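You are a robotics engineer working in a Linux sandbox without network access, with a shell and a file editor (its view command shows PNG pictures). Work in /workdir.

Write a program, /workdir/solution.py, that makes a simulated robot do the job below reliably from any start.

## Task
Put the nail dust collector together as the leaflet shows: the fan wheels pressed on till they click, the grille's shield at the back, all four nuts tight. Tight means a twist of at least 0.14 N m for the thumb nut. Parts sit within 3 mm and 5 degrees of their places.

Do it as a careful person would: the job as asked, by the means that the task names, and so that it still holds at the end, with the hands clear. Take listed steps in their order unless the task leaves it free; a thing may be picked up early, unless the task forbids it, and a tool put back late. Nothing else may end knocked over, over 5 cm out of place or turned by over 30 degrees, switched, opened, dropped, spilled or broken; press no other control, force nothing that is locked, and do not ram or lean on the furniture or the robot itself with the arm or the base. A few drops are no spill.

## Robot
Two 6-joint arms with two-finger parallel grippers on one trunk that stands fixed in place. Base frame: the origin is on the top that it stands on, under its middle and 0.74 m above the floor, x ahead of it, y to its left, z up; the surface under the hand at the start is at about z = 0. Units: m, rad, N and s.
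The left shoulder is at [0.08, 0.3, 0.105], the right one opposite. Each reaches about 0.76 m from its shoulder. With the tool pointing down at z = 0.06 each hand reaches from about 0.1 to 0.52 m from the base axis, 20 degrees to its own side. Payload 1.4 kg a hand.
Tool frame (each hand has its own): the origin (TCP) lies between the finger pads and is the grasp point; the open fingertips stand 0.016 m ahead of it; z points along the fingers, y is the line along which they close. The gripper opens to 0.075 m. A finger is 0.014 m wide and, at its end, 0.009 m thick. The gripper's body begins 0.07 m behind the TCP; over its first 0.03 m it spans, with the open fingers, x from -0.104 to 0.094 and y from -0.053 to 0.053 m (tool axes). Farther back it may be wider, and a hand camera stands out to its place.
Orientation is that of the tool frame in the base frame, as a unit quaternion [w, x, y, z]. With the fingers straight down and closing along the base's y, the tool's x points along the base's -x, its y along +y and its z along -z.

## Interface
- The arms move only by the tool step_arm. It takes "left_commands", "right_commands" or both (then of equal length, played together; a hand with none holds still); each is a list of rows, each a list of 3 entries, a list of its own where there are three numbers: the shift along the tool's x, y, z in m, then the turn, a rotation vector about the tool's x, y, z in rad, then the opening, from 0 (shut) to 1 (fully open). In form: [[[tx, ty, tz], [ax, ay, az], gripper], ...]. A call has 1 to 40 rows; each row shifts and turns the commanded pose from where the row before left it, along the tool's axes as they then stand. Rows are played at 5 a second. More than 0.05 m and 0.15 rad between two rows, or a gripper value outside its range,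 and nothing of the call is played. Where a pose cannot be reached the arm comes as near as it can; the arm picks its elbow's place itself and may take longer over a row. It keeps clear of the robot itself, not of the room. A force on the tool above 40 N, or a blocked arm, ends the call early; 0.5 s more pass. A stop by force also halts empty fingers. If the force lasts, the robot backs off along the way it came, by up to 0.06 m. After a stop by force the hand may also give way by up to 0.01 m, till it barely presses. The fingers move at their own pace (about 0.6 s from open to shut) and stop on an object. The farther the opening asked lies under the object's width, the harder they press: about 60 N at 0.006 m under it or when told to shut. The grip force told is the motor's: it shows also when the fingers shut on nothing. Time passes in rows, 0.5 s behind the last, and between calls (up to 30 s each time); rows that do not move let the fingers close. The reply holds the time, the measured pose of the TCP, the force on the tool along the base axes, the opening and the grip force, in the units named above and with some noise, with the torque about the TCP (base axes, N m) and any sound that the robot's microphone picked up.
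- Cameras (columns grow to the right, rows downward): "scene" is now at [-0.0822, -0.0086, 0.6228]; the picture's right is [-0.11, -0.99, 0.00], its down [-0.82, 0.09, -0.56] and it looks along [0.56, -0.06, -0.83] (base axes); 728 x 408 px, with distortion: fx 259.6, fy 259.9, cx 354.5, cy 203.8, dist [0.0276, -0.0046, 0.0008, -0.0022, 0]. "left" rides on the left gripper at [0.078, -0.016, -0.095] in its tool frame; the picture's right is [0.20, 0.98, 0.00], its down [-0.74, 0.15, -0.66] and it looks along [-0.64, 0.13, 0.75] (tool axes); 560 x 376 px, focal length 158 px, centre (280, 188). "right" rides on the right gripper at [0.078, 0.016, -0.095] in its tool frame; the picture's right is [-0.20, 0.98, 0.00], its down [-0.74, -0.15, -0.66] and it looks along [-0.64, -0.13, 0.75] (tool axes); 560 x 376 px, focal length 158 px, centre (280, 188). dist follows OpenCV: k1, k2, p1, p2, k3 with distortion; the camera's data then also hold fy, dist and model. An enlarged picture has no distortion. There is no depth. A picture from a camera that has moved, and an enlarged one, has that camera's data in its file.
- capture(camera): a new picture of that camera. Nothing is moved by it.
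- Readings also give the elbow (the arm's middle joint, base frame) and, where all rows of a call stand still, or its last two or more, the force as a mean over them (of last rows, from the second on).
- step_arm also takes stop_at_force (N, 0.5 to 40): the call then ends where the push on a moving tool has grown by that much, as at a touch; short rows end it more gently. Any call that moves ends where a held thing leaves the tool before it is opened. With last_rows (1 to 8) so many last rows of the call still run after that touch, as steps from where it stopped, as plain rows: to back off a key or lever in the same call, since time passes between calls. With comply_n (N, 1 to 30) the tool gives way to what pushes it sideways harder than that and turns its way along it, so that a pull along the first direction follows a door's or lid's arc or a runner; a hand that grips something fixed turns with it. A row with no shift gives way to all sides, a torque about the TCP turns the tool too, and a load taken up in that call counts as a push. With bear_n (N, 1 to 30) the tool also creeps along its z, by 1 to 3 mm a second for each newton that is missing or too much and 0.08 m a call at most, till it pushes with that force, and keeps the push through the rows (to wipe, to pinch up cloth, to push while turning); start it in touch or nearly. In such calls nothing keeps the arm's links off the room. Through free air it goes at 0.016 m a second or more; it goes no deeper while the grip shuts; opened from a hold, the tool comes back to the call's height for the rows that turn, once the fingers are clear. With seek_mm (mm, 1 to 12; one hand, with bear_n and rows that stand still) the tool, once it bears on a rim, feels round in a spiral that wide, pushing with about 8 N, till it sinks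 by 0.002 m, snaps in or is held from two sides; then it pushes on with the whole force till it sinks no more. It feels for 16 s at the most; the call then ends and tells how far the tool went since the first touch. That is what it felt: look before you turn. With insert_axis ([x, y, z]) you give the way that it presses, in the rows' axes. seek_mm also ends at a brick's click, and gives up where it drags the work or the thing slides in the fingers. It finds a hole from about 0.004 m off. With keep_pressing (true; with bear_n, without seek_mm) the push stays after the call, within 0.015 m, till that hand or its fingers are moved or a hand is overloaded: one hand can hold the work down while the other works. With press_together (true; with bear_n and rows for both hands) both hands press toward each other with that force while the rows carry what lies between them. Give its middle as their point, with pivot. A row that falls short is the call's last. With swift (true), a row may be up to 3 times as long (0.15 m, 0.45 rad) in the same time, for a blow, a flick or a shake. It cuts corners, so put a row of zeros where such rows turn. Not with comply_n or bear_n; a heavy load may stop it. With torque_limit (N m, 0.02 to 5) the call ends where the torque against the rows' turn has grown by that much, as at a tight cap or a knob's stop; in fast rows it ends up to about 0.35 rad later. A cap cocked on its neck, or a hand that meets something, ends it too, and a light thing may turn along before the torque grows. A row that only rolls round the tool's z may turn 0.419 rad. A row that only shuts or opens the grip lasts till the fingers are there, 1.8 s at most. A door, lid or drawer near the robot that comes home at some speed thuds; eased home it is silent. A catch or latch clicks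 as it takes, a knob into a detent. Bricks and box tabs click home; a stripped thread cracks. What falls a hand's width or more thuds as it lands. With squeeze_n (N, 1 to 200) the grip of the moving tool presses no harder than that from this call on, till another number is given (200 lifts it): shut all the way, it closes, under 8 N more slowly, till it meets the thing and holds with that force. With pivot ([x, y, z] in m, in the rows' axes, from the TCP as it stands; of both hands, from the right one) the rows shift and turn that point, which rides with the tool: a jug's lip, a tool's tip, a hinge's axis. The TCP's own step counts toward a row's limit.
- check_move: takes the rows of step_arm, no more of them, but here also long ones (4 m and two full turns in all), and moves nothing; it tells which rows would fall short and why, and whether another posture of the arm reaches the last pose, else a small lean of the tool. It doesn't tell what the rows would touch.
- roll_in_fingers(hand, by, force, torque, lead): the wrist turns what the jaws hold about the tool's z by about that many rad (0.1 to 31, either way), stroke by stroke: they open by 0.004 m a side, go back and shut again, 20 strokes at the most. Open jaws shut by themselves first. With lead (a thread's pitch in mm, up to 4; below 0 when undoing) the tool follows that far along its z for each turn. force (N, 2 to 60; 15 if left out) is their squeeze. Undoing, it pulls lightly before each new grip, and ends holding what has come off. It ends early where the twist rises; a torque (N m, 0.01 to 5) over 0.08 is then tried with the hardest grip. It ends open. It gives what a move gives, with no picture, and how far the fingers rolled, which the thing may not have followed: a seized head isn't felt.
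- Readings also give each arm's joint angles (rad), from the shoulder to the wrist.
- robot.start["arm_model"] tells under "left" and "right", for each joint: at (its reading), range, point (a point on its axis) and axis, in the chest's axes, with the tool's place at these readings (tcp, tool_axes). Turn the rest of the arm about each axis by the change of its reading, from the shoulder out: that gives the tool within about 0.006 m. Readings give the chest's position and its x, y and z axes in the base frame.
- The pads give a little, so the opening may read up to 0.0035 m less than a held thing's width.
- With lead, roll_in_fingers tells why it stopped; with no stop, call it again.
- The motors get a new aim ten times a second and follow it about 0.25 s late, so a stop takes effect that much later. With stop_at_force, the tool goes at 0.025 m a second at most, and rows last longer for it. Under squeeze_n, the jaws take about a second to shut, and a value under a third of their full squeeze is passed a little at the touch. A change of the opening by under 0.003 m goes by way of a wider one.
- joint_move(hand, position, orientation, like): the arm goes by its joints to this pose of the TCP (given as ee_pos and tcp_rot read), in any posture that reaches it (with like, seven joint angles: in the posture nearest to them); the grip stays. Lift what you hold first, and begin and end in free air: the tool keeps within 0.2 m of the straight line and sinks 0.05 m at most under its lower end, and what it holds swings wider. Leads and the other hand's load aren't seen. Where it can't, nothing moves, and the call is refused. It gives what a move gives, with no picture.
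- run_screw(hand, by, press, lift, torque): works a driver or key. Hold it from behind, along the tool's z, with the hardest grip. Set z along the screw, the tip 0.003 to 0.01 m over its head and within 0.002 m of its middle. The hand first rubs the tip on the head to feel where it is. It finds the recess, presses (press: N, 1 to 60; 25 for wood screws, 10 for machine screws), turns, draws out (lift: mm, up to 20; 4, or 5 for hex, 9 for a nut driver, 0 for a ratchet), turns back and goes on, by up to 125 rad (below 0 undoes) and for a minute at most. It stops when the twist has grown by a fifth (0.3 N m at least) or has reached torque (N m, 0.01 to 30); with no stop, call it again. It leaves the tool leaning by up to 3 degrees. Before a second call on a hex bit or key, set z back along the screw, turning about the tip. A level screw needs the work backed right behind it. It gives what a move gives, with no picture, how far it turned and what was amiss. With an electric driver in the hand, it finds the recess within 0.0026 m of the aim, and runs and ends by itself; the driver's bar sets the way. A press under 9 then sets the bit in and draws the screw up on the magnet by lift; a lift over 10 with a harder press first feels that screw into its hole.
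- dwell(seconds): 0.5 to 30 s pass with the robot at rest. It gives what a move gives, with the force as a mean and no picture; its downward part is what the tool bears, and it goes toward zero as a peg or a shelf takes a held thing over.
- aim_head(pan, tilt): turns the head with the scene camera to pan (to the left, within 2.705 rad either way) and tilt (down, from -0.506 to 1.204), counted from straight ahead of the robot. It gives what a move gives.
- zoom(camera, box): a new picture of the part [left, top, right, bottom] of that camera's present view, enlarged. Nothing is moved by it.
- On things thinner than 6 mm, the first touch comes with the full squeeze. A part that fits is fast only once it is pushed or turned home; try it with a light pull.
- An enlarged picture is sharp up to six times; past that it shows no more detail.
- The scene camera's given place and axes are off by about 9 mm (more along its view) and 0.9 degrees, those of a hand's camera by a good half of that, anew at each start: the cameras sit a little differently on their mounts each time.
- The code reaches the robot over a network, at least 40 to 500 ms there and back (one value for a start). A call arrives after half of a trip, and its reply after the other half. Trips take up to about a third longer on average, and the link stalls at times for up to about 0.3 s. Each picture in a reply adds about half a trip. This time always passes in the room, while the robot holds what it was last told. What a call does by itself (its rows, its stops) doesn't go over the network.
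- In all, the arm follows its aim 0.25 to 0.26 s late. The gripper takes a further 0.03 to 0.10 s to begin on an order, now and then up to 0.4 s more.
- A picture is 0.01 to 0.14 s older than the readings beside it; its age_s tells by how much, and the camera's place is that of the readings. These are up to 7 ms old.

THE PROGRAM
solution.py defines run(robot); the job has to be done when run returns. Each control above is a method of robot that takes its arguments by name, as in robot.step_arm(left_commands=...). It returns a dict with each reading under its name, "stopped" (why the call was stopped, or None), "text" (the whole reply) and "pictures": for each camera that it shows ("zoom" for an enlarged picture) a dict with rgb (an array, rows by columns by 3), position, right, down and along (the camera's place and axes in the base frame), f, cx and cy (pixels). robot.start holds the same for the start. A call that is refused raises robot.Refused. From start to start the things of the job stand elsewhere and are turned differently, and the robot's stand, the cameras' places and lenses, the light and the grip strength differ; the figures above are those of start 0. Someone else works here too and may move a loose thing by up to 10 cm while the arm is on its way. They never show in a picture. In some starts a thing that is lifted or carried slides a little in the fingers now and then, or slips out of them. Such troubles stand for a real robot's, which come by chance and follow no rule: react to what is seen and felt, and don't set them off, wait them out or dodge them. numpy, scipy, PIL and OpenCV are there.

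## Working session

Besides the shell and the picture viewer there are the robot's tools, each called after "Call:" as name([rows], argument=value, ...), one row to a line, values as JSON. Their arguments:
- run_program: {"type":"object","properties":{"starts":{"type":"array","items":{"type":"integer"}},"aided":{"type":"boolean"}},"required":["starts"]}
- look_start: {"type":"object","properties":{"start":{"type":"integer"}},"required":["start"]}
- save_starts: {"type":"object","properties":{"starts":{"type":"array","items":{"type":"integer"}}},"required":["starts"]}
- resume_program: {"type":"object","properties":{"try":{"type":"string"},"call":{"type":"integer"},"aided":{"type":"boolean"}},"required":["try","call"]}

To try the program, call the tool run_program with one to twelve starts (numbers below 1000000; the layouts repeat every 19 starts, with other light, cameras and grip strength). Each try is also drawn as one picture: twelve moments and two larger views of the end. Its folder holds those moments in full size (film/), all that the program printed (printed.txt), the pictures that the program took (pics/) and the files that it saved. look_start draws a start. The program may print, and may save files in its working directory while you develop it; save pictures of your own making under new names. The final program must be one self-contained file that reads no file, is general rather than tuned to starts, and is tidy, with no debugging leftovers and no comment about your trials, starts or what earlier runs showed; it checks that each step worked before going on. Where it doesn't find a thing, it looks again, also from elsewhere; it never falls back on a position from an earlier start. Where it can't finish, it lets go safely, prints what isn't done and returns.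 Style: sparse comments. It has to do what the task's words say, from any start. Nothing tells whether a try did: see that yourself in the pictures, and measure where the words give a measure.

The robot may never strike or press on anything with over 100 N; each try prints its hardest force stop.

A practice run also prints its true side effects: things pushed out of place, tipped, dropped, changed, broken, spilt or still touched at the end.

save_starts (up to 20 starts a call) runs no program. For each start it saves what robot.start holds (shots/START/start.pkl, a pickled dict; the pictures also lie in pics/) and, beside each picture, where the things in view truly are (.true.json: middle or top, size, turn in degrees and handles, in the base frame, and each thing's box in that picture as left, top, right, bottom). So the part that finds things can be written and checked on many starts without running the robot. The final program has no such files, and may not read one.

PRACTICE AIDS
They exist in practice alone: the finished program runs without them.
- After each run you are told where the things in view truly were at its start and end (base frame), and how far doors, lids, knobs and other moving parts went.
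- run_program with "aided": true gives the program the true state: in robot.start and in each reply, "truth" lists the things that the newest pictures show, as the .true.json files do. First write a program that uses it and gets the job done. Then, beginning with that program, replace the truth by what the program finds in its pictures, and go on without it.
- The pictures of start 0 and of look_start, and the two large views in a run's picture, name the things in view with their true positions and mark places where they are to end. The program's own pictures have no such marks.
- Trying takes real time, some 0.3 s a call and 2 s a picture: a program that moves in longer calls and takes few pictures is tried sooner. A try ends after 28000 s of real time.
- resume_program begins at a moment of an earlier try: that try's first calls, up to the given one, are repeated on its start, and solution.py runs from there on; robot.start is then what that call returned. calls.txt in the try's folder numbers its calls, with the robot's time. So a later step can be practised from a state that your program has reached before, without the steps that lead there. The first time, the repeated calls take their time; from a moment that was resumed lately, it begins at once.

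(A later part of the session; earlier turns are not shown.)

```bash
cd /workdir; cat src/s3_view.py src/s4_arm.py
```

```text
# ---------------------------------------------------------------- pictures and edge fitting

class View:
    def __init__(self, picture):
        rgb = np.asarray(picture['rgb'])
        self.f, self.centre = picture['f'], np.array([picture['cx'], picture['cy']]) - .5
        if picture.get('dist') is not None:
            ideal = np.array([[self.f, 0, self.centre[0]], [0, self.f, self.centre[1]], [0, 0, 1]])
            real = ideal.copy()
            real[1, 1] = picture['fy']
            rgb = cv2.undistort(rgb, real, np.asarray(picture['dist'], float), None, ideal)
        self.rgb = rgb
        self.size = np.array(rgb.shape[1::-1])
        self.log = np.log(cv2.GaussianBlur(rgb.astype(np.float32), (0, 0), .7) + 40)
        U, _, V = np.linalg.svd(np.c_[picture['right'], picture['down'], picture['along']])
        self.T = pose(picture['position'], U @ V)
        self.mask = np.zeros(rgb.shape[:2], np.uint8)

    def project(self, X):
        return X[..., :2] / np.maximum(X[..., 2:], 1e-3) * self.f + self.centre

    def shows(self, u, border=3):
        i = np.rint(np.clip(u, 0, self.size - 1)).astype(int)
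        return ((u > border) & (u < self.size - 1 - border)).all(-1) & (self.mask[i[..., 1], i[..., 0]] == 0)

    def cover(self, X):
        hull = cv2.convexHull(np.clip(self.project(X), -2e4, 2e4).astype(np.int32))
        cv2.fillConvexPoly(self.mask, hull, 1)

    @staticmethod
    def sample(image, u):
        u = u.astype(np.float32)
        return cv2.remap(image, u[..., 0], u[..., 1], cv2.INTER_LINEAR, borderMode=cv2.BORDER_REPLICATE)

    def visible(self, shape, T, others=(), gap=3., most=900):
        """Edge points in sight of a shape at T (camera frame), with their pixels and normals."""
        eye = inv(T)[:3, 3]
        E = shape.outline(eye)
        X = move(T, E[:, :3])
        u = self.project(X)
        along = self.project(X + E[:, 3:6] @ T[:3, :3].T * MM) - u
        normal = unit(along)[:, ::-1] * [-1, 1]
        wall = self.project(X + np.outer(np.minimum(E[:, 6], .02), T[:3, 2])) - u
        ok = (X[:, 2] > .03) & self.shows(u) & ((E[:, 6] == 1) | (np.abs((wall * normal).sum(1)) > 4))
        walk = np.cumsum(np.minimum(np.linalg.norm(np.diff(u, axis=0, prepend=u[:1]), axis=1) / gap, 1))
        ok &= np.diff(np.floor(walk), prepend=0) > 0
        ok &= np.cumsum(ok) % (ok.sum() // most + 1) == 0
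        ok[ok] = ~shape.hides(E[ok, :3], eye)
        for other, place in others:
            ok[ok] = ~other.hides(move(inv(place), X[ok]), inv(place)[:3, 3])
        return E[ok, :3], u[ok], normal[ok]

    def edges(self, u, normal, reach):
        """Offsets and strengths of the three strongest edges along each normal."""
        s = np.arange(-reach - 1, reach + 1.01, .5)
        line = u[:, None] + normal[:, None] * s[:, None]
        along = (normal[:, ::-1] * [-1, 1])[:, None]
        profile = sum(self.sample(self.log, line + along * k) for k in (-1.2, 0, 1.2)) / 3
        slope = np.linalg.norm(profile[:, 2:] - profile[:, :-2], axis=2)
        a, b, c = slope[:, :-2], slope[:, 1:-1], slope[:, 2:]
        peak = np.where((b > a) & (b >= c) & (b > .012) & self.shows(line[:, 2:-2], 1), b, 0)
        offset = s[2:-2] + .25 * (a - c) / np.minimum(a - 2 * b + c, -1e-9)
        best = np.argsort(-peak, 1)[:, :3]
        return np.take_along_axis(offset, best, 1), np.take_along_axis(peak, best, 1)

    def fit(self, shape, T, spread, reaches=(8, 4, 2.5), others=()):
        """Refines T on the picture's edges; spread is its uncertainty in the shape's own axes.

        Returns the pose, the share of the edges that were found and the information gained.
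        """
        guess, prior = T, np.diag(np.asarray(spread, float) ** -2)
        for reach in reaches:
            P, u, normal = self.visible(shape, T, others)
            if len(P) < 12:
                return guess, 0., 0 * prior
            offset, strength = self.edges(u, normal, reach)
            merit = np.minimum(strength / .08, 1) * np.sqrt(strength / np.maximum(strength[:, :1], 1e-9))
            rows = np.arange(len(P))
            for scale in np.geomspace(reach / 1.5, max(reach / 4, .6), 5):
                X = move(T, P)
                miss = ((self.project(X) - u) * normal).sum(1)[:, None] - offset
                vote = merit / (1 + (miss / scale) ** 2) ** 2
                miss, vote = miss[rows, vote.argmax(1)], vote.max(1)
                push = np.c_[normal, -(normal * X[:, :2] / X[:, 2:]).sum(1)] * self.f / X[:, 2:] @ T[:3, :3]
                J = np.c_[push, np.cross(P, push)]
                weighted = J.T * vote / (2 * scale) ** 2
                information = weighted @ J
                T = T @ twist(-np.linalg.solve(information + prior, weighted @ miss + prior @ untwist(inv(guess) @ T)))
        aligned = np.divide(*self.slopes(self.project(move(T, P))[None], normal))[0] > .85
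        found = (np.abs(miss) < 1) & (vote > .05) & aligned
        weakest = np.linalg.eigvals(np.linalg.solve(normal.T @ normal + np.eye(2), normal[found].T @ normal[found]))
        return T, (found.mean() + weakest.real.min()) / 2, information

    @cached_property
    def tints(self):
        r, g, b = np.moveaxis(np.log(cv2.GaussianBlur(self.rgb.astype(np.float32), (0, 0), .6) + 6), 2, 0)
        return np.dstack([r - g, g - b, (r + g + b) / 3])

    @cached_property
    def gradient(self):
        smooth = cv2.GaussianBlur(self.log, (0, 0), 1.2)
        gx, gy = (cv2.Sobel(smooth, cv2.CV_32F, *k) / 8 for k in ((1, 0), (0, 1)))
        return np.dstack([(gx * gx).sum(2), 2 * (gx * gy).sum(2), (gy * gy).sum(2)])

    def slopes(self, u, normal):
        """The squared gradient at each pixel along the normal, and in all."""
        xx, xy, yy = np.moveaxis(self.sample(self.gradient, u), -1, 0)
        a, b = np.moveaxis(normal.astype(np.float32), -1, 0)
        return np.maximum(xx * a * a + xy * a * b + yy * b * b, 0), xx + yy + 1e-9

    def strength(self, u, normal):
        across, total = self.slopes(u, normal)
        return np.minimum(np.sqrt(across) / .03, 1) * (across / (total + 1e-4)) ** 2

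    def search(self, shape, T, span, others=(), count=3):
        """The best matches as (score, pose) when the outline is shifted by up to span pixels."""
        P, _, normal = self.visible(shape, T, others, gap=6, most=500)
        if len(P) < 8:
            return [(0., T)]
        X = move(T, P)
        u = self.project(X)
        pan, tilt = (self.project(X @ rot(a / self.f).T) - u for a in np.eye(3)[:2])
        s = np.arange(-span, span + .1, 1.5)
        score = np.array([self.strength(u + a * pan + s[:, None, None] * tilt, normal).mean(1) for a in s])
        peaks = sorted(np.argwhere(score == cv2.dilate(score, np.ones((3, 3)))), key=lambda p: -score[tuple(p)])
        return [(score[i, j], pose(R=rot(np.array([s[i], s[j], 0]) / self.f)) @ T) for i, j in peaks[:count]]


# ---------------------------------------------------------------- the arm

OPEN = .075
CAMERA = pose([.07785, .01628, -.09543], rot(rotvec(np.array(
    [[-.20294, -.73871, -.64275], [.97919, -.1531, -.13321], [0, -.65641, .75441]]))))
RUN_UP = np.array([.015, -.04, -.035, .035, .03, .03])
STIFFNESS = np.array([80, 80, 80, 10, 10, 10])
FRICTION = np.array([4, 10, 6, 7, 7, 8]) * 1e-3


class Trouble(Exception):
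    pass


def lead(q, force):
    """How far the aim must lead the joints for the tool to exert a force."""
    T, points, axes = chain(q)
    return np.cross(axes, T[:3, 3] - points) @ force / STIFFNESS


class Arm:
    """Joint angles are true ones (reading plus calibrated error), apart from aim, which the motors are given."""

    def __init__(self, robot):
        self.robot = robot
        self.offset, self.mount = np.zeros(6), CAMERA
        self.lag = FRICTION * np.sign(RUN_UP)
        self.opening, self.heard = OPEN, ''
        self.read(robot.start)
        self.aim = self.reading.copy()

    def read(self, reply):
        self.reply = reply
        self.gap = reply['right_finger_gap']
        self.heard += ' '.join(re.findall(r'heard: (.*)', reply['text']))
        q = np.delete(reply['right_joint angles'], 2)
        T, points, axes = chain(q)
        # The position is given more finely than the angles.
        J = np.cross(axes, T[:3, 3] - points).T
        self.reading = q + J.T @ np.linalg.solve(J @ J.T + .06 * np.eye(3), reply['right_ee_pos'] + STAND - T[:3, 3])
        return reply

    def error(self, q):
        return self.offset + sag(q)

    @property
    def q(self):
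        return self.reading + self.error(self.reading)

    @property
    def tool(self):
        return fk(self.q)

    @property
    def target(self):
        return self.aim + self.error(self.aim)

    def rows(self, aims, opening):
        poses = [fk(q) for q in [self.aim, *aims]]
        steps = [untwist(inv(a) @ b) for a, b in zip(poses, poses[1:])]
        return [[s[:3].tolist(), s[3:].tolist(), float(np.clip(opening / OPEN, 0, 1))] for s in steps]

    def allows(self, q, opening):
        """Asks the controller whether it would let the arm come down into a posture."""
        path = [*np.linspace(self.target, above(q, .12), 8)[1:], above(q, .04), q + RUN_UP, q - self.lag]
        rows = self.rows([p - self.error(p) for p in path], opening)
        short = re.search(r'fall short: row ([\d, ]+)', self.robot.check_move(right_commands=rows)['text'])
        return not short or max(map(int, re.findall(r'\d+', short[1]))) < len(rows) - 2

    def play(self, aims, **options):
        """One row for each aim; returns why the motion was stopped, if it was."""
        for first in range(0, len(aims), 40):
            batch = aims[first:first + 40]
            self.read(self.robot.step_arm(right_commands=self.rows(batch, self.opening), **options))
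            self.aim = batch[-1].copy()
            if self.reply['stopped']:
                self.aim = self.reading.copy()
                return self.reply['stopped']

    def resync(self):
        """Sets the commanded pose to the measured one."""
        self.aim = self.reading.copy()
        T = fk(self.aim)
        turn = rotvec(T[:3, :3])
        angle = np.linalg.norm(turn)
        try:
            self.read(self.robot.joint_move(
                hand='right', position=(T[:3, 3] - STAND).tolist(), like=np.insert(self.aim, 2, 0).tolist(),
                orientation=np.r_[np.cos(angle / 2), unit(turn) * np.sin(angle / 2)].tolist()))
        except self.robot.Refused:
            self.shift(-.02 * UP, stop_at_force=1)

    def follow(self, path, pace=.03, **options):
        """Goes through the postures with about pace metres a row."""
        knots = np.array([self.aim] + [q - self.error(q) for q in path])
        fine = np.vstack([knots[:1]] + [np.linspace(a, b, int(np.abs(b - a).max() / .1) + 2)[1:]
                                        for a, b in zip(knots, knots[1:])])
        poses = [fk(q) for q in fine]
        steps = np.array([untwist(inv(a) @ b) for a, b in zip(poses, poses[1:])])
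        cost = np.max([np.linalg.norm(steps[:, :3], axis=1) / pace,
                       np.linalg.norm(steps[:, 3:], axis=1) / min(.135, 8 * pace),
                       np.abs(np.diff(fine, axis=0)).max(1) / .2], 0)
        time = np.r_[0, np.cumsum(cost + 1e-6)]
        at = np.linspace(0, time[-1], int(time[-1]) + 2)[1:]
        return self.play(np.array([np.interp(at, time, column) for column in fine.T]).T, **options)

    def shift(self, step, pace=.01, **options):
        """Moves the aim along a straight line, or as nearly so as the joints allow."""
        count = int(np.linalg.norm(step) / .008) + 1
        path = [self.target]
        for _ in range(count):
            path.append(shifted(path[-1], np.asarray(step) / count))
        return self.follow(path[1:], pace, **options)

    def grip(self, opening, squeeze=200):
        self.opening = opening
        return self.play([self.aim], squeeze_n=squeeze)

    def settle(self, goal, points=((0, 0, 0),), tolerance=.7 * MM, tries=8):
        """Friction stops each joint short of its aim, so it always runs up from the same side and is corrected."""
        want = move(fk(goal), points)
        for attempt in range(tries):
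            aim = goal - self.error(goal) - self.lag
            if np.abs(aim + RUN_UP - self.aim).max() > .07:
                self.follow([goal + RUN_UP], .015)
            self.play([aim + RUN_UP * k for k in (.5, 1, 1, 2 / 3, 1 / 3, 0)])
            self.lag = np.clip(self.lag + (self.q - goal) * (.6 if attempt else .9), -.025, .025)
            miss = np.abs((move(self.tool, points) - want) * [1, 1, .5]).max()
            if miss < tolerance * (1 + attempt / 8):
                break
        return miss

    def look(self, points=None, margin=.015):
        """A hand camera picture, enlarged to take in the given points."""
        camera = self.tool @ self.mount
        box = None
        if points is not None:
            whole = View(self.robot.start['pictures']['right'])
            X = move(inv(camera), points)
            u = whole.project(X)
            rim = (margin * whole.f / np.maximum(X[:, 2:], .03))
            low, high = np.maximum((u - rim).min(0), 0), np.minimum((u + rim).max(0), whole.size)
            half = whole.size / 2 * np.clip(((high - low) / whole.size).max(), 1 / 4.5, 1)
            middle = np.clip((low + high) / 2, half, whole.size - half)
            if half[0] < .42 * whole.size[0]:
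                box = np.r_[middle - half, middle + half].tolist()
        if box:
            view = View(self.robot.zoom(camera='right', box=box)['pictures']['zoom'])
        else:
            view = View(self.robot.capture(camera='right')['pictures']['right'])
        view.T = camera
        for side in (-1, 1):
            finger = [(x, side * (self.gap / MM / 2 + y), z)
                      for z, xs, ys in ((18, (-9, 9), (0, 5)), (-20, (-45, 14), (0, 10)), (-66, (-70, 17), (0, 27)))
                      for x in xs for y in ys]
            view.cover(move(inv(self.mount), np.array(finger) * MM))
        return view
```

```bash
cd /workdir; cat src/s5_world.py src/s6_calib.py src/s7_spot.py
```

```text
# ---------------------------------------------------------------- the things on the table

class Thing:
    def __init__(self, kind, T):
        self.kind, self.shape, self.T = kind, SHAPES[kind], T
        self.seat, self.fast, self.turned = None, False, 0.

    def corners(self, T=None):
        x, y = self.shape.half
        box = [(a, b, c) for a in (-x, x) for b in (-y, y) for c in (0, self.shape.top)]
        return move(self.T if T is None else T, box)


class Relief:
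    """Heights over the table, spread sideways by a margin."""
    CELL, LOW, SIZE = .002, np.array([-.3, -1.]), np.array([640, 760])

    def __init__(self, things, fixed=None, margin=0.):
        self.map = np.zeros(self.SIZE, np.float32) if fixed is None else fixed.copy()
        for thing in things:
            corners = thing.corners()
            (i, j), (k, m) = self.cell(corners.min(0)), self.cell(corners.max(0)) + 2
            xy = self.LOW + self.CELL * np.stack(np.mgrid[i:k, j:m], -1)
            h = thing.shape.height(move(inv(levelled(thing.T)), np.dstack([xy, 0 * xy[..., 0]]))[..., :2])
            patch = self.map[i:k, j:m]
            patch[:] = np.maximum(patch, np.where(h > 0, h + thing.T[2, 3], 0)[:patch.shape[0], :patch.shape[1]])
        size = 2 * int(round(margin / self.CELL)) + 1
        self.map = cv2.dilate(self.map, cv2.getStructuringElement(cv2.MORPH_ELLIPSE, (size, size)))

    @classmethod
    def cell(cls, P):
        return np.clip(np.rint((P[..., :2] - cls.LOW) / cls.CELL).astype(int), 0, cls.SIZE - 1)

    def at(self, P):
        i = self.cell(P)
        return self.map[i[..., 0], i[..., 1]]

    def clearance(self, P):
        return (P[..., 2] - self.at(P)).min(-1)


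def robot_relief(arm):
    """The arm's own foot, the idle hand and the camera's pole, the last also where the controller takes it to be."""
    q = np.array([1.4, -.1, 2.1, 1.1, 1.57, 0])
    error = (move(fk(q + arm.error(q)), -.085 * UP) - move(fk(q), -.085 * UP) + STAND)[:2]
    foot, heights = FOOT + STAND[:2], np.zeros(Relief.SIZE, np.float32)
    discs = [(foot + [0, y], .04, .012) for y in (-.065, -.03, .03, .065)]
    discs += [((0, 0), .04, .1), (error, .048, .115), (foot, .045, .12), ((0, 0), .025, .7), (error, .03, .7)]
    for xy, radius, height in discs:
        cv2.circle(heights, Relief.cell(np.array(xy))[::-1].tolist(), int(radius / Relief.CELL), height, -1)
    heights[:Relief.cell(np.array([.52, 0]))[0], Relief.cell(np.array([0, .23]))[1]:] = .7
    return heights


def arm_points(q, hand):
    """Points on the hand and the links, and the shoulder's place and axis."""
    T, joints, axes = chain(q)
    links = np.vstack([np.linspace(joints[1], joints[2], 7)[3:], np.linspace(joints[2], joints[3], 6), joints[4:]])
    behind = np.cross(UP, axes[1])
    around = [axes[1] * a + behind * b - .035 * UP for a, b in ((-.04, 0), (0, -.04), (.04, 0), (0, .04))]
    return np.vstack([move(T, hand), *[links + step for step in around]]), joints[1], axes[1]


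def plan_travel(start, goal, hand, things, fixed, room=.018):
    """A way between two postures: the shoulder rises over the parts, and it bends round what is tall."""
    low, tight, wide = Relief(things, None, .012), Relief([], fixed, .002), Relief([], fixed, .026)
    lifts, random = np.arange(0, 1.1, .025), np.random.default_rng(0)

    def risk(P):
        return 9 * (low.clearance(P) < room) + 9 * (tight.clearance(P) < 0) + .3 * (wide.clearance(P) < room)

    def straight(a, b):
        length = max(np.linalg.norm(fk(a)[:3, 3] - fk(b)[:3, 3]) / .015, np.abs(b - a).max() / .08)
        return np.linspace(a, b, int(length) + 2)

    def least_lift(q):
        P, pivot, axis = arm_points(q, hand)
        turns = np.array([rot(-axis * lift).T for lift in lifts])
        return lifts[np.argmin(lifts + risk((P - pivot) @ turns + pivot))]

    def lifted(line):
        # The shoulder's angle follows the hull of its limits, so the arm rises once and comes down once.
        limit = line[:, 1] - [least_lift(q) for q in line]
        limit = np.minimum(limit, np.minimum(np.r_[limit[1:], limit[-1]], np.r_[limit[0], limit[:-1]]) + .01)
        hull = [0]
        while hull[-1] < len(line) - 1:
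            i = hull[-1]
            hull.append(i + 1 + int(np.argmin((limit[i + 1:] - limit[i]) / np.arange(1, len(line) - i))))
        line[:, 1] = np.maximum(np.interp(np.arange(len(line)), hull, limit[hull]), Q_LOW[1])
        return line

    best = np.inf, np.inf, None
    for attempt in range(40):
        via = start + (goal - start) * random.uniform(-.1, 1.1, 6) + random.normal(size=6) * .007 * attempt
        via = np.clip(via, Q_LOW + .05, Q_HIGH - .05)
        line = lifted(np.vstack([straight(start, via), straight(via, goal)[1:]]) if attempt else straight(start, goal))
        risks = [risk(arm_points(q, hand)[0]) for q in line]
        best = min(best, (sum(risks) + .05 * len(line), sum(risks), line), key=lambda o: o[0])
        if best[1] < .06 * attempt + .01:
            break
    return best[2] if best[1] < 25 else None


# ---------------------------------------------------------------- calibration on the case

DOWN = np.diag([-1., 1, -1])
GOOD = .45


def locate(view, shape, T, spread, span, others=(), enough=.6, rounds=2):
    """Searches span pixels round T (camera frame); returns the best pose, its quality and its information."""
    spread, random = np.asarray(spread, float), np.random.default_rng(0)
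    best = T, 0., np.zeros((6, 6))
    for count in (0, 8, 24, 24, 24)[:rounds + 1]:
        guesses = [(T, best[0])[i % 2] @ twist(random.normal(size=6) * spread * 1.2) for i in range(count)] or [T]
        starts = sorted((s for guess in guesses for s in view.search(shape, guess, span, others)), key=lambda s: -s[0])
        for _, start in starts[:2 + count // 8]:
            result = view.fit(shape, start, spread, (8, 5, 3, 2.5), others)
            if best[1] < result[1] < enough:
                result = max(result, view.fit(shape, result[0], spread, (10, 6, 4, 2.5), others), key=lambda r: r[1])
            best = max(best, result, key=lambda r: r[1])
            if best[1] > enough:
                break
        if best[1] > enough:
            break
    if shape.slatted and spread[0] > MM:
        # One slat looks like the next, so every place along them is tried.
        starts = [best[0] @ flat(x, 0) for x in (inv(best[0]) @ T)[0, 3] + np.arange(-.028, .029, .004)]
        best = max([view.fit(shape, start, spread, (10, 6, 3, 2.5), others) for start in starts] + [best], key=lambda r: r[1])
    return best


class Calibration:
    """Joint offsets (6), camera mount (6) and height of the stand (1), from views of the case on the table.

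    The readings are taken to give the true place of the fingertips in the first posture.
    """
    SPREAD = np.r_[np.array([.5, .7, 1.3, 3.2, 1.8, 3]) * DEG, np.array([4, 4, 6]) * MM, [.5 * DEG] * 3, 3 * MM]

    def __init__(self, arm):
        self.arm, self.home = arm, arm.reading
        self.x = np.zeros(13)
        self.stands, self.sights = [], []
        self.apply()

    def apply(self):
        arm = self.arm
        arm.offset, arm.mount = self.x[:6].copy(), CAMERA @ twist(self.x[6:12])
        STAND[:] = (fk(self.home) - fk(self.home + arm.error(self.home)))[:3, 3] + (self.x[12] - 2 * MM) * UP

    def new_stand(self, T):
        self.stands.append(T)
        self.solve()

    def slopes(self, q, stand):
        tool, points, axes = chain(q)
        T = self.stands[stand]
        seen = inv(tool @ self.arm.mount) @ T
        joints = -adjoint(inv(T)) @ np.c_[np.cross(points, axes), axes].T
        home, points, axes = chain(self.home + self.arm.offset)
        J = np.zeros((6, 13 + 3 * len(self.stands)))
        J[:, :6], J[:, 6:12], J[2, 12] = joints, -adjoint(inv(seen)), -1
        J[:3, :6] += (np.cross(axes, home[:3, 3] - points) @ T[:3, :3]).T
        J[[0, 1, 5], 13 + 3 * stand + np.arange(3)] = 1
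        return seen, J, joints @ joints.T * (.06 * DEG) ** 2 + np.diag(np.repeat([.4 * MM, .15 * DEG], 3) ** 2)

    def solve(self):
        prior = np.r_[self.SPREAD, [.012, .012, .04] * len(self.stands)] ** -2
        for _ in range(4):
            H, b = np.diag(prior), prior * np.r_[self.x, np.zeros(3 * len(self.stands))]
            for reading, stand, T, covariance in self.sights:
                seen, J, noise = self.slopes(reading + self.arm.error(reading), stand)
                miss, weight = untwist(inv(T) @ seen), np.linalg.inv(noise + covariance)
                weight /= 1 + miss @ weight @ miss / 40 * (len(self.sights) > 2)
                H, b = H + J.T @ weight @ J, b + J.T @ weight @ miss
            step = -np.linalg.solve(H, b)
            self.x += step[:13]
            self.stands = [T @ flat(*d) for T, d in zip(self.stands, step[13:].reshape(-1, 3))]
            self.apply()
        self.covariance = np.linalg.inv(H)

    def expect(self, q):
        seen, J, noise = self.slopes(q, len(self.stands) - 1)
        return seen, np.sqrt(np.diag(J @ self.covariance @ J.T + noise))

    def gain(self, q):
        _, J, noise = self.slopes(q, len(self.stands) - 1)
        return np.linalg.slogdet(np.eye(6) + np.linalg.solve(noise, J @ self.covariance @ J.T))[1]

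    def add(self, view, others):
        """Returns whether the case was found in the view."""
        seen, spread = self.expect(self.arm.q)
        span = np.clip(3 * spread[:2].max() * view.f / seen[2, 3], 5, 55)
        spread = spread * 1.2 + np.repeat([MM, .3 * DEG], 3)
        T, quality, information = locate(view, SHAPES['case'], seen, spread, span, others, rounds=4)
        note('sight', round(quality, 2), untwist(inv(seen) @ T) / MMDEG, pic=(view, SHAPES['case'], T))
        if quality > GOOD:
            self.sights.append((self.arm.reading, len(self.stands) - 1, T, np.linalg.inv(information + np.eye(6))))
            self.solve()
        return quality > GOOD


# ---------------------------------------------------------------- spotting parts by colour and silhouette

SKINS = dict(SHAPES, filter=Shape(*[(x, 0, 3, 84, 8.8) for x in (-38, 38)], *[(0, y, 79, 3, 8.8) for y in (-40.5, 40.5)],
                                  (0, 0, 6.2, 40.3, 20.3)),
             rest=Shape((0, 0, 194, 47, 11), (0, 0, 186, 42, 31)))
TABLE_MIDDLE = np.array([.38, -.28])
WOOD = np.array([.15, .21])
MERIT = dict(case=.24, grille=.33, rest=.2, guard=.34, filter=.14, wheel=.2, motor=.14, nut=.14)


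def ramp(x, low, high):
    return np.clip((x - low) / (high - low), 0, 1)


def disc(radius):
    return cv2.getStructuringElement(cv2.MORPH_ELLIPSE, (2 * int(radius) + 1,) * 2)


def evidence(kind, warm, yellow, dark):
    """How much each pixel looks like the part, from log(R/G), log(G/B) and its darkness against the table."""
    gold = ramp(yellow - warm, .2, .4) * ramp(warm, 0, .1)
    black = ramp(dark, .2, .65) * ramp(-yellow, -.3, -.15) * ramp(warm, -.35, -.2)
    return {
        'case': lambda: ramp(-yellow - warm, -.3, -.16) * ramp(warm, -.25, -.15) * ramp(yellow, -.2, -.1),
        'motor': lambda: np.maximum(gold, black),
        'gold': lambda: gold,
        'wheel': lambda: ramp(-warm - yellow, .1, .5) * ramp(-yellow, .05, .25),
        'guard': lambda: ramp(dark, .15, .6) * ramp(-yellow, -.35, -.15) * ramp(warm, -.2, -.1),
        'filter': lambda: ramp(-warm, .08, .28) * ramp(yellow, -.2, 0),
        'grille': lambda: ramp(warm - .35 * yellow, .14, .25) * ramp(yellow, -.05, .07),
        'nut': lambda: black,
        'rest': lambda: np.maximum(ramp(warm - yellow, .15, .35) * ramp(-yellow, -.12, -.02), .6 * black),
    }[kind]().astype(np.float32)


def hulls(shape, T):
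    circle = np.linspace(0, 2 * np.pi, 20, endpoint=False)
    for p in shape.prisms:
        ring = (np.c_[np.cos(circle), np.sin(circle)] * p[2] if len(p) == 4
                else np.array([[1, 1], [1, -1], [-1, -1], [-1, 1]]) * p[2:4]) / 2 + p[:2]
        yield move(T, np.vstack([np.c_[ring, np.full(len(ring), z)] for z in (0, p[-1])]))


def top_view(view, centre, half, cell, level):
    """The picture laid out on a level plane: places, which of them are seen, and their tints against the wood."""
    xy = np.asarray(centre) + cell * np.stack(np.mgrid[-half:half + 1, -half:half + 1], -1)
    X = move(inv(view.T), np.dstack([xy, np.full(xy.shape[:2], level)]))
    u = view.project(X)
    known = view.shows(u, 0) & (X[..., 2] > .02)
    warm, yellow, light = np.moveaxis(view.sample(view.tints, u), 2, 0)
    wood = known & (np.abs(yellow - warm - .05) < .1) & (np.abs(warm - WOOD[0]) < .13)
    if wood.sum() < 100:
        return xy, known, warm, yellow, np.percentile(view.tints[..., 2], 70) - light
    size = 2 * int(.06 / cell) + 1
    share = cv2.blur(wood.astype(np.float32), (size, size))
    local = (cv2.blur(light * wood, (size, size)) + .03 * np.median(light[wood])) / (share + .03)
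    return xy, known, warm + WOOD[0] - np.median(warm[wood]), yellow + WOOD[1] - np.median(yellow[wood]), local - light


def spot(view, kind, centre, radius, floor=0., count=6, yaws=None):
    """Likely places of an upright part within radius of centre, as (score, pose), the best first."""
    shape, eye = SKINS[kind], view.T[:3, 3]
    cell = np.clip(shape.half.max() / 30, .0015, .005)
    level = floor + shape.prisms[0][-1] * .6
    pad = int((np.hypot(*shape.half) + shape.top + .012) / cell)
    xy, known, *tints = top_view(view, centre, int(radius / cell) + pad, cell, level)
    E = evidence(kind, *tints)
    if kind in ('guard', 'grille', 'wheel'):
        E = cv2.morphologyEx(E * known, cv2.MORPH_CLOSE, disc(3 if kind == 'wheel' else 1))
    E = (E * known).astype(np.float32)
    if yaws is None:
        yaws = [0] if shape.round else np.arange(0, 360 if kind in ('case', 'grille') else 180, 5) * DEG
    scores = []
    for yaw in yaws:
        inside = np.zeros((2 * pad + 1,) * 2, np.uint8)
        for P in hulls(shape, flat(*centre, yaw, floor)):
            cast = eye[:2] + (P[:, :2] - eye[:2]) * (eye[2] - level) / np.maximum(eye[2] - P[:, 2:], .01)
            corners = ((cast - centre) / cell + pad)[:, ::-1] * 16
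            cv2.fillConvexPoly(inside, cv2.convexHull(corners.astype(np.int32)), 1, shift=4)
        around = cv2.dilate(inside, disc(4)) - inside
        template = inside / inside.sum() - around / max(around.sum(), 1) * (2 if kind in ('nut', 'motor') else 1)
        scores.append(cv2.matchTemplate(E, template.astype(np.float32), cv2.TM_CCORR))
    best, turn = np.max(scores, 0), np.argmax(scores, 0)
    xy = xy[pad:-pad, pad:-pad]
    best[np.linalg.norm(xy - centre, axis=2) > radius] = 0
    if kind in ('motor', 'nut'):
        gold = cv2.blur(evidence('gold', *tints) * known, (19, 19))[pad:-pad, pad:-pad]
        best *= ramp(gold, .01, .08) if kind == 'motor' else ramp(-gold, -.15, -.05)
    found = []
    while len(found) < count and best.max() > .15:
        i = np.unravel_index(best.argmax(), best.shape)
        found.append((float(best[i]), flat(*xy[i], yaws[turn[i]], floor)))
        best[np.linalg.norm(xy - xy[i], axis=2) < 1.6 * shape.half.min()] = 0
    return found


def mosaic(tiles, f=1080):
    size = (np.array([1.3, 1.08]) * f).astype(int)
    rgb = np.zeros((size[1], size[0], 3), np.uint8)
    for tile in tiles:
        k = f / tile['f']
        shift = size / 2 - .5 - k * (np.array([tile['cx'], tile['cy']]) - .5)
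        cv2.warpAffine(tile['rgb'], np.c_[k * np.eye(2), shift], size.tolist(), rgb, borderMode=cv2.BORDER_TRANSPARENT)
    return View(dict(tiles[0], rgb=rgb, f=f, cx=size[0] / 2, cy=size[1] / 2))


def cover_robot(view, q):
    joints, ball = chain(q)[1], unit(np.random.default_rng(0).normal(size=(60, 3)))
    links = (([*FOOT, 0], joints[1], .04), (joints[1], joints[2], .045), (joints[2], joints[3], .055), (0 * UP, .3 * UP, .045))
    plate = [(FOOT[0] + x, FOOT[1] + y, 0) for x in (-.042, .042) for y in (-.105, .105)]
    for points in [np.vstack([a + ball * radius, b + ball * radius]) for a, b, radius in links] + [plate]:
        X = move(inv(view.T), points)
        if np.sum(X[:, 2] > .02) > 2:
            view.cover(X[X[:, 2] > .02])


def find(view, kind, centre, radius, others=(), count=1, slack=1.):
    """Up to count parts on the table near a place, by colour and then by their edges, as (merit, pose)."""
    shape, camera, found = SHAPES[kind], inv(view.T), []
    others = [(t.shape, camera @ t.T) for t in others]
    spread = np.r_[.008, .008, np.array([.002, .004, .004]) * slack, .001 if shape.round else .06]
    candidates = spot(view, kind, centre, radius, count=count + 2)
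    for score, T in candidates:
        if score < .65 * candidates[:count][-1][0]:
            break
        guesses = [T]
        if shape.top > .025 and not shape.round:
            yaws = yaw_of(T) + np.arange(-12, 13, 2) * DEG
            guesses = [G for flip in ((0,) if kind == 'rest' else (0, np.pi))
                       for _, G in spot(view, kind, T[:2, 3], .08, count=1, yaws=yaws + flip)] or guesses
        span = np.clip(shape.half.max() / 4, .008, .03) * view.f / (camera @ T)[2, 3]
        fits = [locate(view, shape, camera @ G, spread, span, others, rounds=1 - shape.round) for G in guesses]
        T, quality, _ = max(fits, key=lambda fit: fit[1])
        if .25 < quality < .6 and not shape.round:
            again = locate(view, shape, camera @ levelled(view.T @ T), spread, span, others)
            T, quality = again[:2] if again[1] > quality else (T, quality)
        found.append((score * quality, view.T @ T))
    best = []
    for merit, T in sorted(found, key=lambda f: -f[0]):
        if merit > MERIT[kind] and all(apart(T, other) > 1.6 * shape.half.min() for _, other in best):
            best.append((merit, T))
    return best[:count]


def find_stud(view, base):
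    """Where a stud stands on the grille, from its grey tip against the copper, and how clearly it shows."""
    grid = np.arange(-4, 4, .15) * MM
    shifts = np.stack(np.meshgrid(grid, grid, 0), -1).reshape(-1, 3)
    T, radius = inv(view.T) @ base, 2.3 * MM
    tip = move(T, shifts + .0098 * UP)
    u = view.project(tip)
    ahead = unit(view.project(tip + T[:3, 2] * MM) - u).mean(0)
    angles = np.r_[np.linspace(-1, 1, 13), [-1, 1] * 4] * np.pi / 2
    normal = np.outer(np.cos(angles), ahead) + np.outer(np.sin(angles), ahead[::-1] * [-1, 1])
    outline = normal - np.outer(np.r_[np.zeros(13), np.repeat([.3, .6, .9, 1.2], 2)], ahead)
    size = radius * view.f / tip[:, 2].mean()
    outer, inner = (view.sample(view.tints, u[:, None] + (outline + k * normal) * size)[..., 0] for k in (.2, -.2))
    contrast = np.clip(outer - inner, -.1, .3).mean(1)
    return base @ pose(shifts[contrast.argmax()]), contrast.max()


def find_leaflet(view, facing):
    """The leaning board whose outline matches best, among those that face a point."""
    corners = np.array([(-208, -91, 2), (208, -91, 2), (208, 55, 265), (-208, 55, 265), (-208, -91, 2)]) * MM
    P = np.vstack([np.linspace(a, b, n + 2)[1:-1] for a, b, n in zip(corners, corners[1:], (16, 12, 14, 14))])
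    along = np.repeat(unit(np.diff(corners, axis=0)), (16, 12, 14, 14), 0)
    camera, centre = inv(view.T), polar(.33, -1.05)
    best = 0, flat(*centre, np.arctan2(*(centre - facing)[::-1]) - np.pi / 2)
    for radius, step, turn, fine in ((.15, .005, 45, 2), (.012, .002, 3, .5)):
        T, grid = best[1], np.arange(-radius, radius, step)
        shifts = np.stack(np.meshgrid(grid, grid, 0), -1).reshape(-1, 1, 3)
        for yaw in np.arange(-turn, turn, fine) * DEG:
            guess = T @ flat(0, 0, yaw)
            X = move(camera @ guess, P) + shifts @ view.T[:3, :3]
            u = view.project(X)
            normal = unit(view.project(X + along @ (camera @ guess)[:3, :3].T * MM) - u)[..., ::-1] * [-1, 1]
            score = np.where(view.shows(u), view.strength(u, normal), .2).mean(1)
            if score.max() > best[0]:
                best = score.max(), pose(shifts[score.argmax(), 0]) @ guess
    return best[1]


def find_table(view, things):
    """The outline of the wooden top, kept a little inside its edges."""
    cell = .005
    xy, known, warm, yellow, dark = top_view(view, TABLE_MIDDLE, 130, cell, 0.)
    wood = known & (cv2.blur(yellow - warm, (3, 3)) < .12) & (warm + yellow > .15) & (dark < .6)
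    wood = cv2.morphologyEx(wood.astype(np.uint8), cv2.MORPH_OPEN, disc(4))
    count, labels, sizes, _ = cv2.connectedComponentsWithStats(cv2.erode(wood, disc(2)))
    points = [xy[labels == 1 + sizes[1:, cv2.CC_STAT_AREA].argmax()]] if count > 1 else []
    points += [footprint(t.shape, t.T, -.005) for t in things] + [[FOOT, (0, 0)]]
    return cv2.convexHull(np.vstack(points).astype(np.float32))[:, 0]
```

```bash
cd /workdir; cat src/s8_plan.py
```

```text
# ---------------------------------------------------------------- grasps and places

TIP = .016
# Width between the pads, the point that they take (y, z), the top of what they take, and the ways they may close.
HOLDS = {
    'case': (10.4, (-18.6, 52), 65, (0, 180)),
    'motor': (32, (0, 15.5), 20, range(0, 360, 15)),
    'wheel': (23.3, (0, 13), 16, range(0, 360, 15)),
    'guard': (5.2, (0, 12), 22, (90, 270)),
    'filter': (6.2, (0, 15.5), 21, (90, 270)),
    'grille': (3.2, (48.8, 12), 28, (0, 180)),
    'nut': (21.5, (0, 9), 16, range(0, 360, 15)),
    'rest': (46, (0, 25), 36, (0, 180)),
}
# Places in the case, how far above its place a part first meets the case, and from how far it may slide home.
SEATS = {
    'motor': ([(x, y, 5.4) for x, y in WELLS], 11, 6.5),
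    'wheel': ([(x, y, 23) for x, y in WELLS], 10, 6),
    'guard': ([(0, 29.5, 40)], 24.8, 0),
    'filter': ([(-43.6, 29.5, 43), (43.6, 29.5, 43)], 21.8, 0),
    'grille': ([(0, 29.5, 64.8)], 14.2, 0),
    'nut': ([(x, y, 67.8) for x, y in STUDS], 11.2, 5),
    'rest': ([(0, -57, 42.8)], 5, 0),
}
# Where the fingertips may press to drag a part.
PRESS = {
    'motor': [(0, 0, 27.5)],
    'wheel': [(0, 0, 16)],
    'guard': [(x, 0, 2.8) for x in (-60, -35, 35, 60)],
    'filter': [(-22, 0, 8.8), (22, 0, 8.8)],
    'grille': [(x, 0, 3) for x in (-70, 0, 70)],
    'nut': [(0, 0, 16.4)],
    'rest': [(x, 0, 35) for x in (-60, -30, 0, 30, 60)],
}


def width_of(kind):
    return HOLDS[kind][0] * MM


def turns_of(kind, step=15):
    """The turns about its upright axis that leave a part looking the same."""
    if SHAPES[kind].round:
        return [flat(0, 0, a * DEG) for a in range(0, 360, step)]
    return [np.eye(4)] if kind in ('case', 'grille') else [np.eye(4), flat(0, 0, np.pi)]


def hold(kind, yaw, tilt):
    """The tool's pose in the part's frame."""
    y, z = np.array(HOLDS[kind][1]) * MM
    # Long parts are taken off their middle, so that the camera sees their near end.
    aside = {'grille': .024, 'rest': .016}.get(kind, 0)
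    return flat(0, y, yaw, z) @ pose([-aside, 0, 0], DOWN @ rot([0, tilt, 0])) @ pose([0, 0, .005 - TIP])


def strain(q):
    """Grows as the joints near their limits."""
    room = np.minimum(q - Q_LOW, Q_HIGH - q) / [.3, .3, .5, .15, .3, .3]
    return (np.maximum(1 - room, 0) ** 2).sum() * 2 + .15 * abs(q[5])


class Room:
    """Judges tool poses against the things that stand around."""

    def __init__(self, things, fixed, gap, margins=(.004, .008, .012)):
        self.tight, *self.wider = (Relief(things, fixed, margin) for margin in margins)
        self.hand = hand_points(gap)
        self.sightline = np.linspace([0, 0, TIP], CAMERA[:3, 3], 12)

    def cost(self, T):
        q = ik(T)
        if q is None:
            return np.inf
        P = arm_points(q, self.hand)[0]
        P[:, 2] -= .08 * np.maximum(np.linalg.norm(P - T[:3, 3], axis=1) - .04, 0)
        if self.tight.clearance(P) < 0:
            return np.inf
        crowded = np.mean([relief.clearance(P) < 0 for relief in self.wider])
        return strain(q) + 1.5 * crowded + 2 * (self.tight.clearance(move(T, self.sightline)) < 0)


def near_robot(T):
    return np.hypot(*T[:2, 3]) < .19 or reach_of(T) < .18


def ranked_holds(kind, T, room, most=40):
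    """Feasible holds as (cost, tool pose in the part's frame), the cheapest first."""
    options = []
    for tilt in sorted(range(-most, most + 1, 8), key=abs):
        if options and min(o[0] for o in options) < abs(tilt) / 8 - 2 and not near_robot(T):
            break
        holds = [hold(kind, yaw * DEG, tilt * DEG) for yaw in HOLDS[kind][3]]
        options += [(cost + abs(tilt) / 8, G) for G in holds for cost in [room.cost(T @ G)] if cost < np.inf]
    return sorted(options, key=lambda o: o[0])


def best_turn(kind, place, G, room, step=15):
    """The cost and pose of the easiest way to set a part, held by G, at a place."""
    tool = raised(place, SEATS[kind][2] * MM)
    return min([(room.cost(tool @ turn @ G), place @ turn) for turn in turns_of(kind, step)], key=lambda o: o[0])


def dip(q, depth):
    """The turn of the shoulder alone that lowers the tool by depth; the other joints then stay stuck where they are."""
    return SHOULDER * depth / max(reach_of(fk(q)) - .02, .1)


def lookouts(target, relief, distance, seed=0):
    """Postures from which the hand camera sees a point, as (cost, posture)."""
    random, hand, found = np.random.default_rng(seed), hand_points(OPEN), []
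    facing = rot([0, 0, np.arctan2(*(target[:2] - FOOT)[::-1])])
    for side, lean, roll, u, v, far in random.uniform([-.7, -1.35, -1.9, -1, -.8, .85], [.7, .2, 1.9, 1, -.3, 1.25], (2500, 6)):
        R = facing @ rot([side, lean, 0]) @ DOWN @ rot([0, 0, roll])
        ray = CAMERA[:3, :3] @ unit([u, v, 1])
        slant = np.arccos(-R[2] @ ray)
        q = ik(pose(target - R @ (ray * far * distance + CAMERA[:3, 3]), R)) if slant < 1.05 else None
        if q is None or relief.clearance(arm_points(q, hand)[0]) < .035:
            continue
        hidden = relief.clearance(target - np.outer(np.linspace(.25, 1, 10), R @ ray * distance)) < 0
        found.append((2 * slant ** 2 + u * u + 8 * (v + .5) ** 2 + 3 * hidden + strain(q) / 3, q))
        if len(found) == 70:
            break
    return found


def footprint(shape, T, margin=0.):
    if shape.round:
        a = np.linspace(0, 2 * np.pi, 12, endpoint=False)
        ring = np.c_[np.cos(a), np.sin(a)] * (shape.half + margin)
    else:
        ring = np.array([[1, 1], [1, -1], [-1, -1], [-1, 1]]) * (shape.half + margin)
    return move(T, np.c_[ring, np.zeros(len(ring))])[:, :2].astype(np.float32)


def overlap(a, b):
    return cv2.intersectConvexConvex(a / MM, b / MM)[0]


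def inside(hull, points):
    return all(cv2.pointPolygonTest(hull, (float(x), float(y)), False) >= 0 for x, y in points)


def case_places(case, others, fixed, table):
    """Places for the case with every stud in easy reach, and the parts in the way of each; the best first."""
    options = []
    prints = [footprint(t.shape, t.T) for t in others]
    blocked = Relief([], fixed, .03)
    for reach in (.27, .29, .31, .33, .35):
        for bearing in np.arange(0, 56, 5) * DEG:
            for flip in (0, np.pi):
                for skewed in (0, -12, 12, -24, 24):
                    T = flat(*polar(reach, bearing), bearing + np.pi / 2 + flip + skewed * DEG)
                    far = max(reach_of(T @ pose([x * MM, y * MM, 0])) for x, y in STUDS)
                    if far > .37 or not inside(table, footprint(case.shape, T)) or blocked.at(move(T, case.shape.sole)).any():
                        continue
                    area = footprint(case.shape, T, .022)
                    clash = [t for t, p in zip(others, prints) if overlap(area, p) > 0]
                    cost = (sum({'nut': 1, 'motor': 1, 'wheel': 1.3}.get(t.kind, 20) for t in clash) + abs(skewed) / 30 + abs(reach - .33) * 15
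                            + abs(wrap(yaw_of(T) - yaw_of(case.T))) + (flip > 0))
                    options.append((cost, T, clash))
    return sorted(options, key=lambda o: o[0])


def free_places(thing, others, fixed, table, keep_off=()):
    """Clear places on the table for a part as (cost, pose), the best first."""
    taken = (Relief(others, fixed).map > 0).astype(np.uint8)
    outside = np.ones_like(taken)
    cv2.fillConvexPoly(outside, Relief.cell(table)[:, ::-1].astype(np.int32), 0)
    for area in keep_off:
        cv2.fillConvexPoly(taken, Relief.cell(area)[:, ::-1].astype(np.int32), 1)
    space = cv2.distanceTransform(1 - taken, cv2.DIST_L2, 3) * Relief.CELL
    space = np.minimum(space, cv2.distanceTransform(1 - outside, cv2.DIST_L2, 3) * Relief.CELL + .01) * (1 - outside)
    options = []
    for yaw in [0] if thing.shape.round else np.arange(0, 360, 20) * DEG:
        sole = thing.shape.sole[:, :2] @ rot([0, 0, yaw])[:2, :2].T
        for reach in np.arange(.19, .47, .02):
            for bearing in np.arange(-25, 112, 1.1 / reach) * DEG:
                xy = polar(reach, bearing)
                room = space[tuple(Relief.cell(sole + xy).T)].min()
                if room > .012 and np.hypot(*xy) > .19:
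                    options.append((.05 / min(room, .04) + 4 * np.linalg.norm(xy - thing.T[:2, 3])
                                    + 25 * max(abs(reach - .32) - .06, 0), xy, yaw))
    return [(cost, flat(*xy, yaw)) for cost, xy, yaw in sorted(options, key=lambda o: o[0])[:400]]


def plan_drag(thing, others, fixed, table):
    """The shift that best brings a far part to where it can be gripped."""
    relief = Relief(others, fixed, .008)
    room = Room(others, fixed, width_of(thing.kind) + .025, (.008, .016))
    sole = move(thing.T, thing.shape.sole)
    options = []
    for turn in np.arange(-80, 81, 10) * DEG:
        way = -rot([0, 0, bearing_of(thing.T) + turn])[0] * [1, -1, 0]
        bumps = 0
        for length in np.arange(.02, .33, .02):
            T = pose(way * length) @ thing.T
            heights = relief.at(sole + way * length)
            if heights.max() > .045 or not inside(table, [T[:2, 3]]):
                break
            bumps += np.mean(heights > 0)
            holds = ranked_holds(thing.kind, T, room, 32) if reach_of(T) < .62 else []
            cost = holds[0][0] if holds else 8 + 40 * max(reach_of(T) - .45, 0)
            options.append((cost + 10 * length + 60 * bumps + 3 * (bumps > 0), way * length))
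            if cost < 1:
                break
    return min(options, key=lambda o: o[0]) if options else (np.inf, None)


def plan_press(thing, step, room):
    """The pose from which the shut fingertips best press on a part to drag it."""
    facing, options = rot([0, 0, bearing_of(thing.T)]), []
    for point in np.array(PRESS[thing.kind]) * MM:
        touch = move(thing.T, point)
        for tilt in np.arange(0, 70, 5) * DEG:
            for roll in (1.5, -1.5, 0):
                R = facing @ rot([0, -tilt, 0]) @ DOWN @ rot([0, 0, roll])
                T = pose(touch + (.001 + .009 * np.sin(tilt)) * UP - R[:, 2] * TIP, R)
                cost = room.cost(T) + room.cost(pose(step) @ T)
                options.append((cost + 2 * tilt + (roll == 0) + 20 * np.linalg.norm(touch[:2] - FOOT) + 60 * np.hypot(*point[:2]), T))
    cost, T = min(options, key=lambda o: o[0])
    return T if cost < np.inf else None
```

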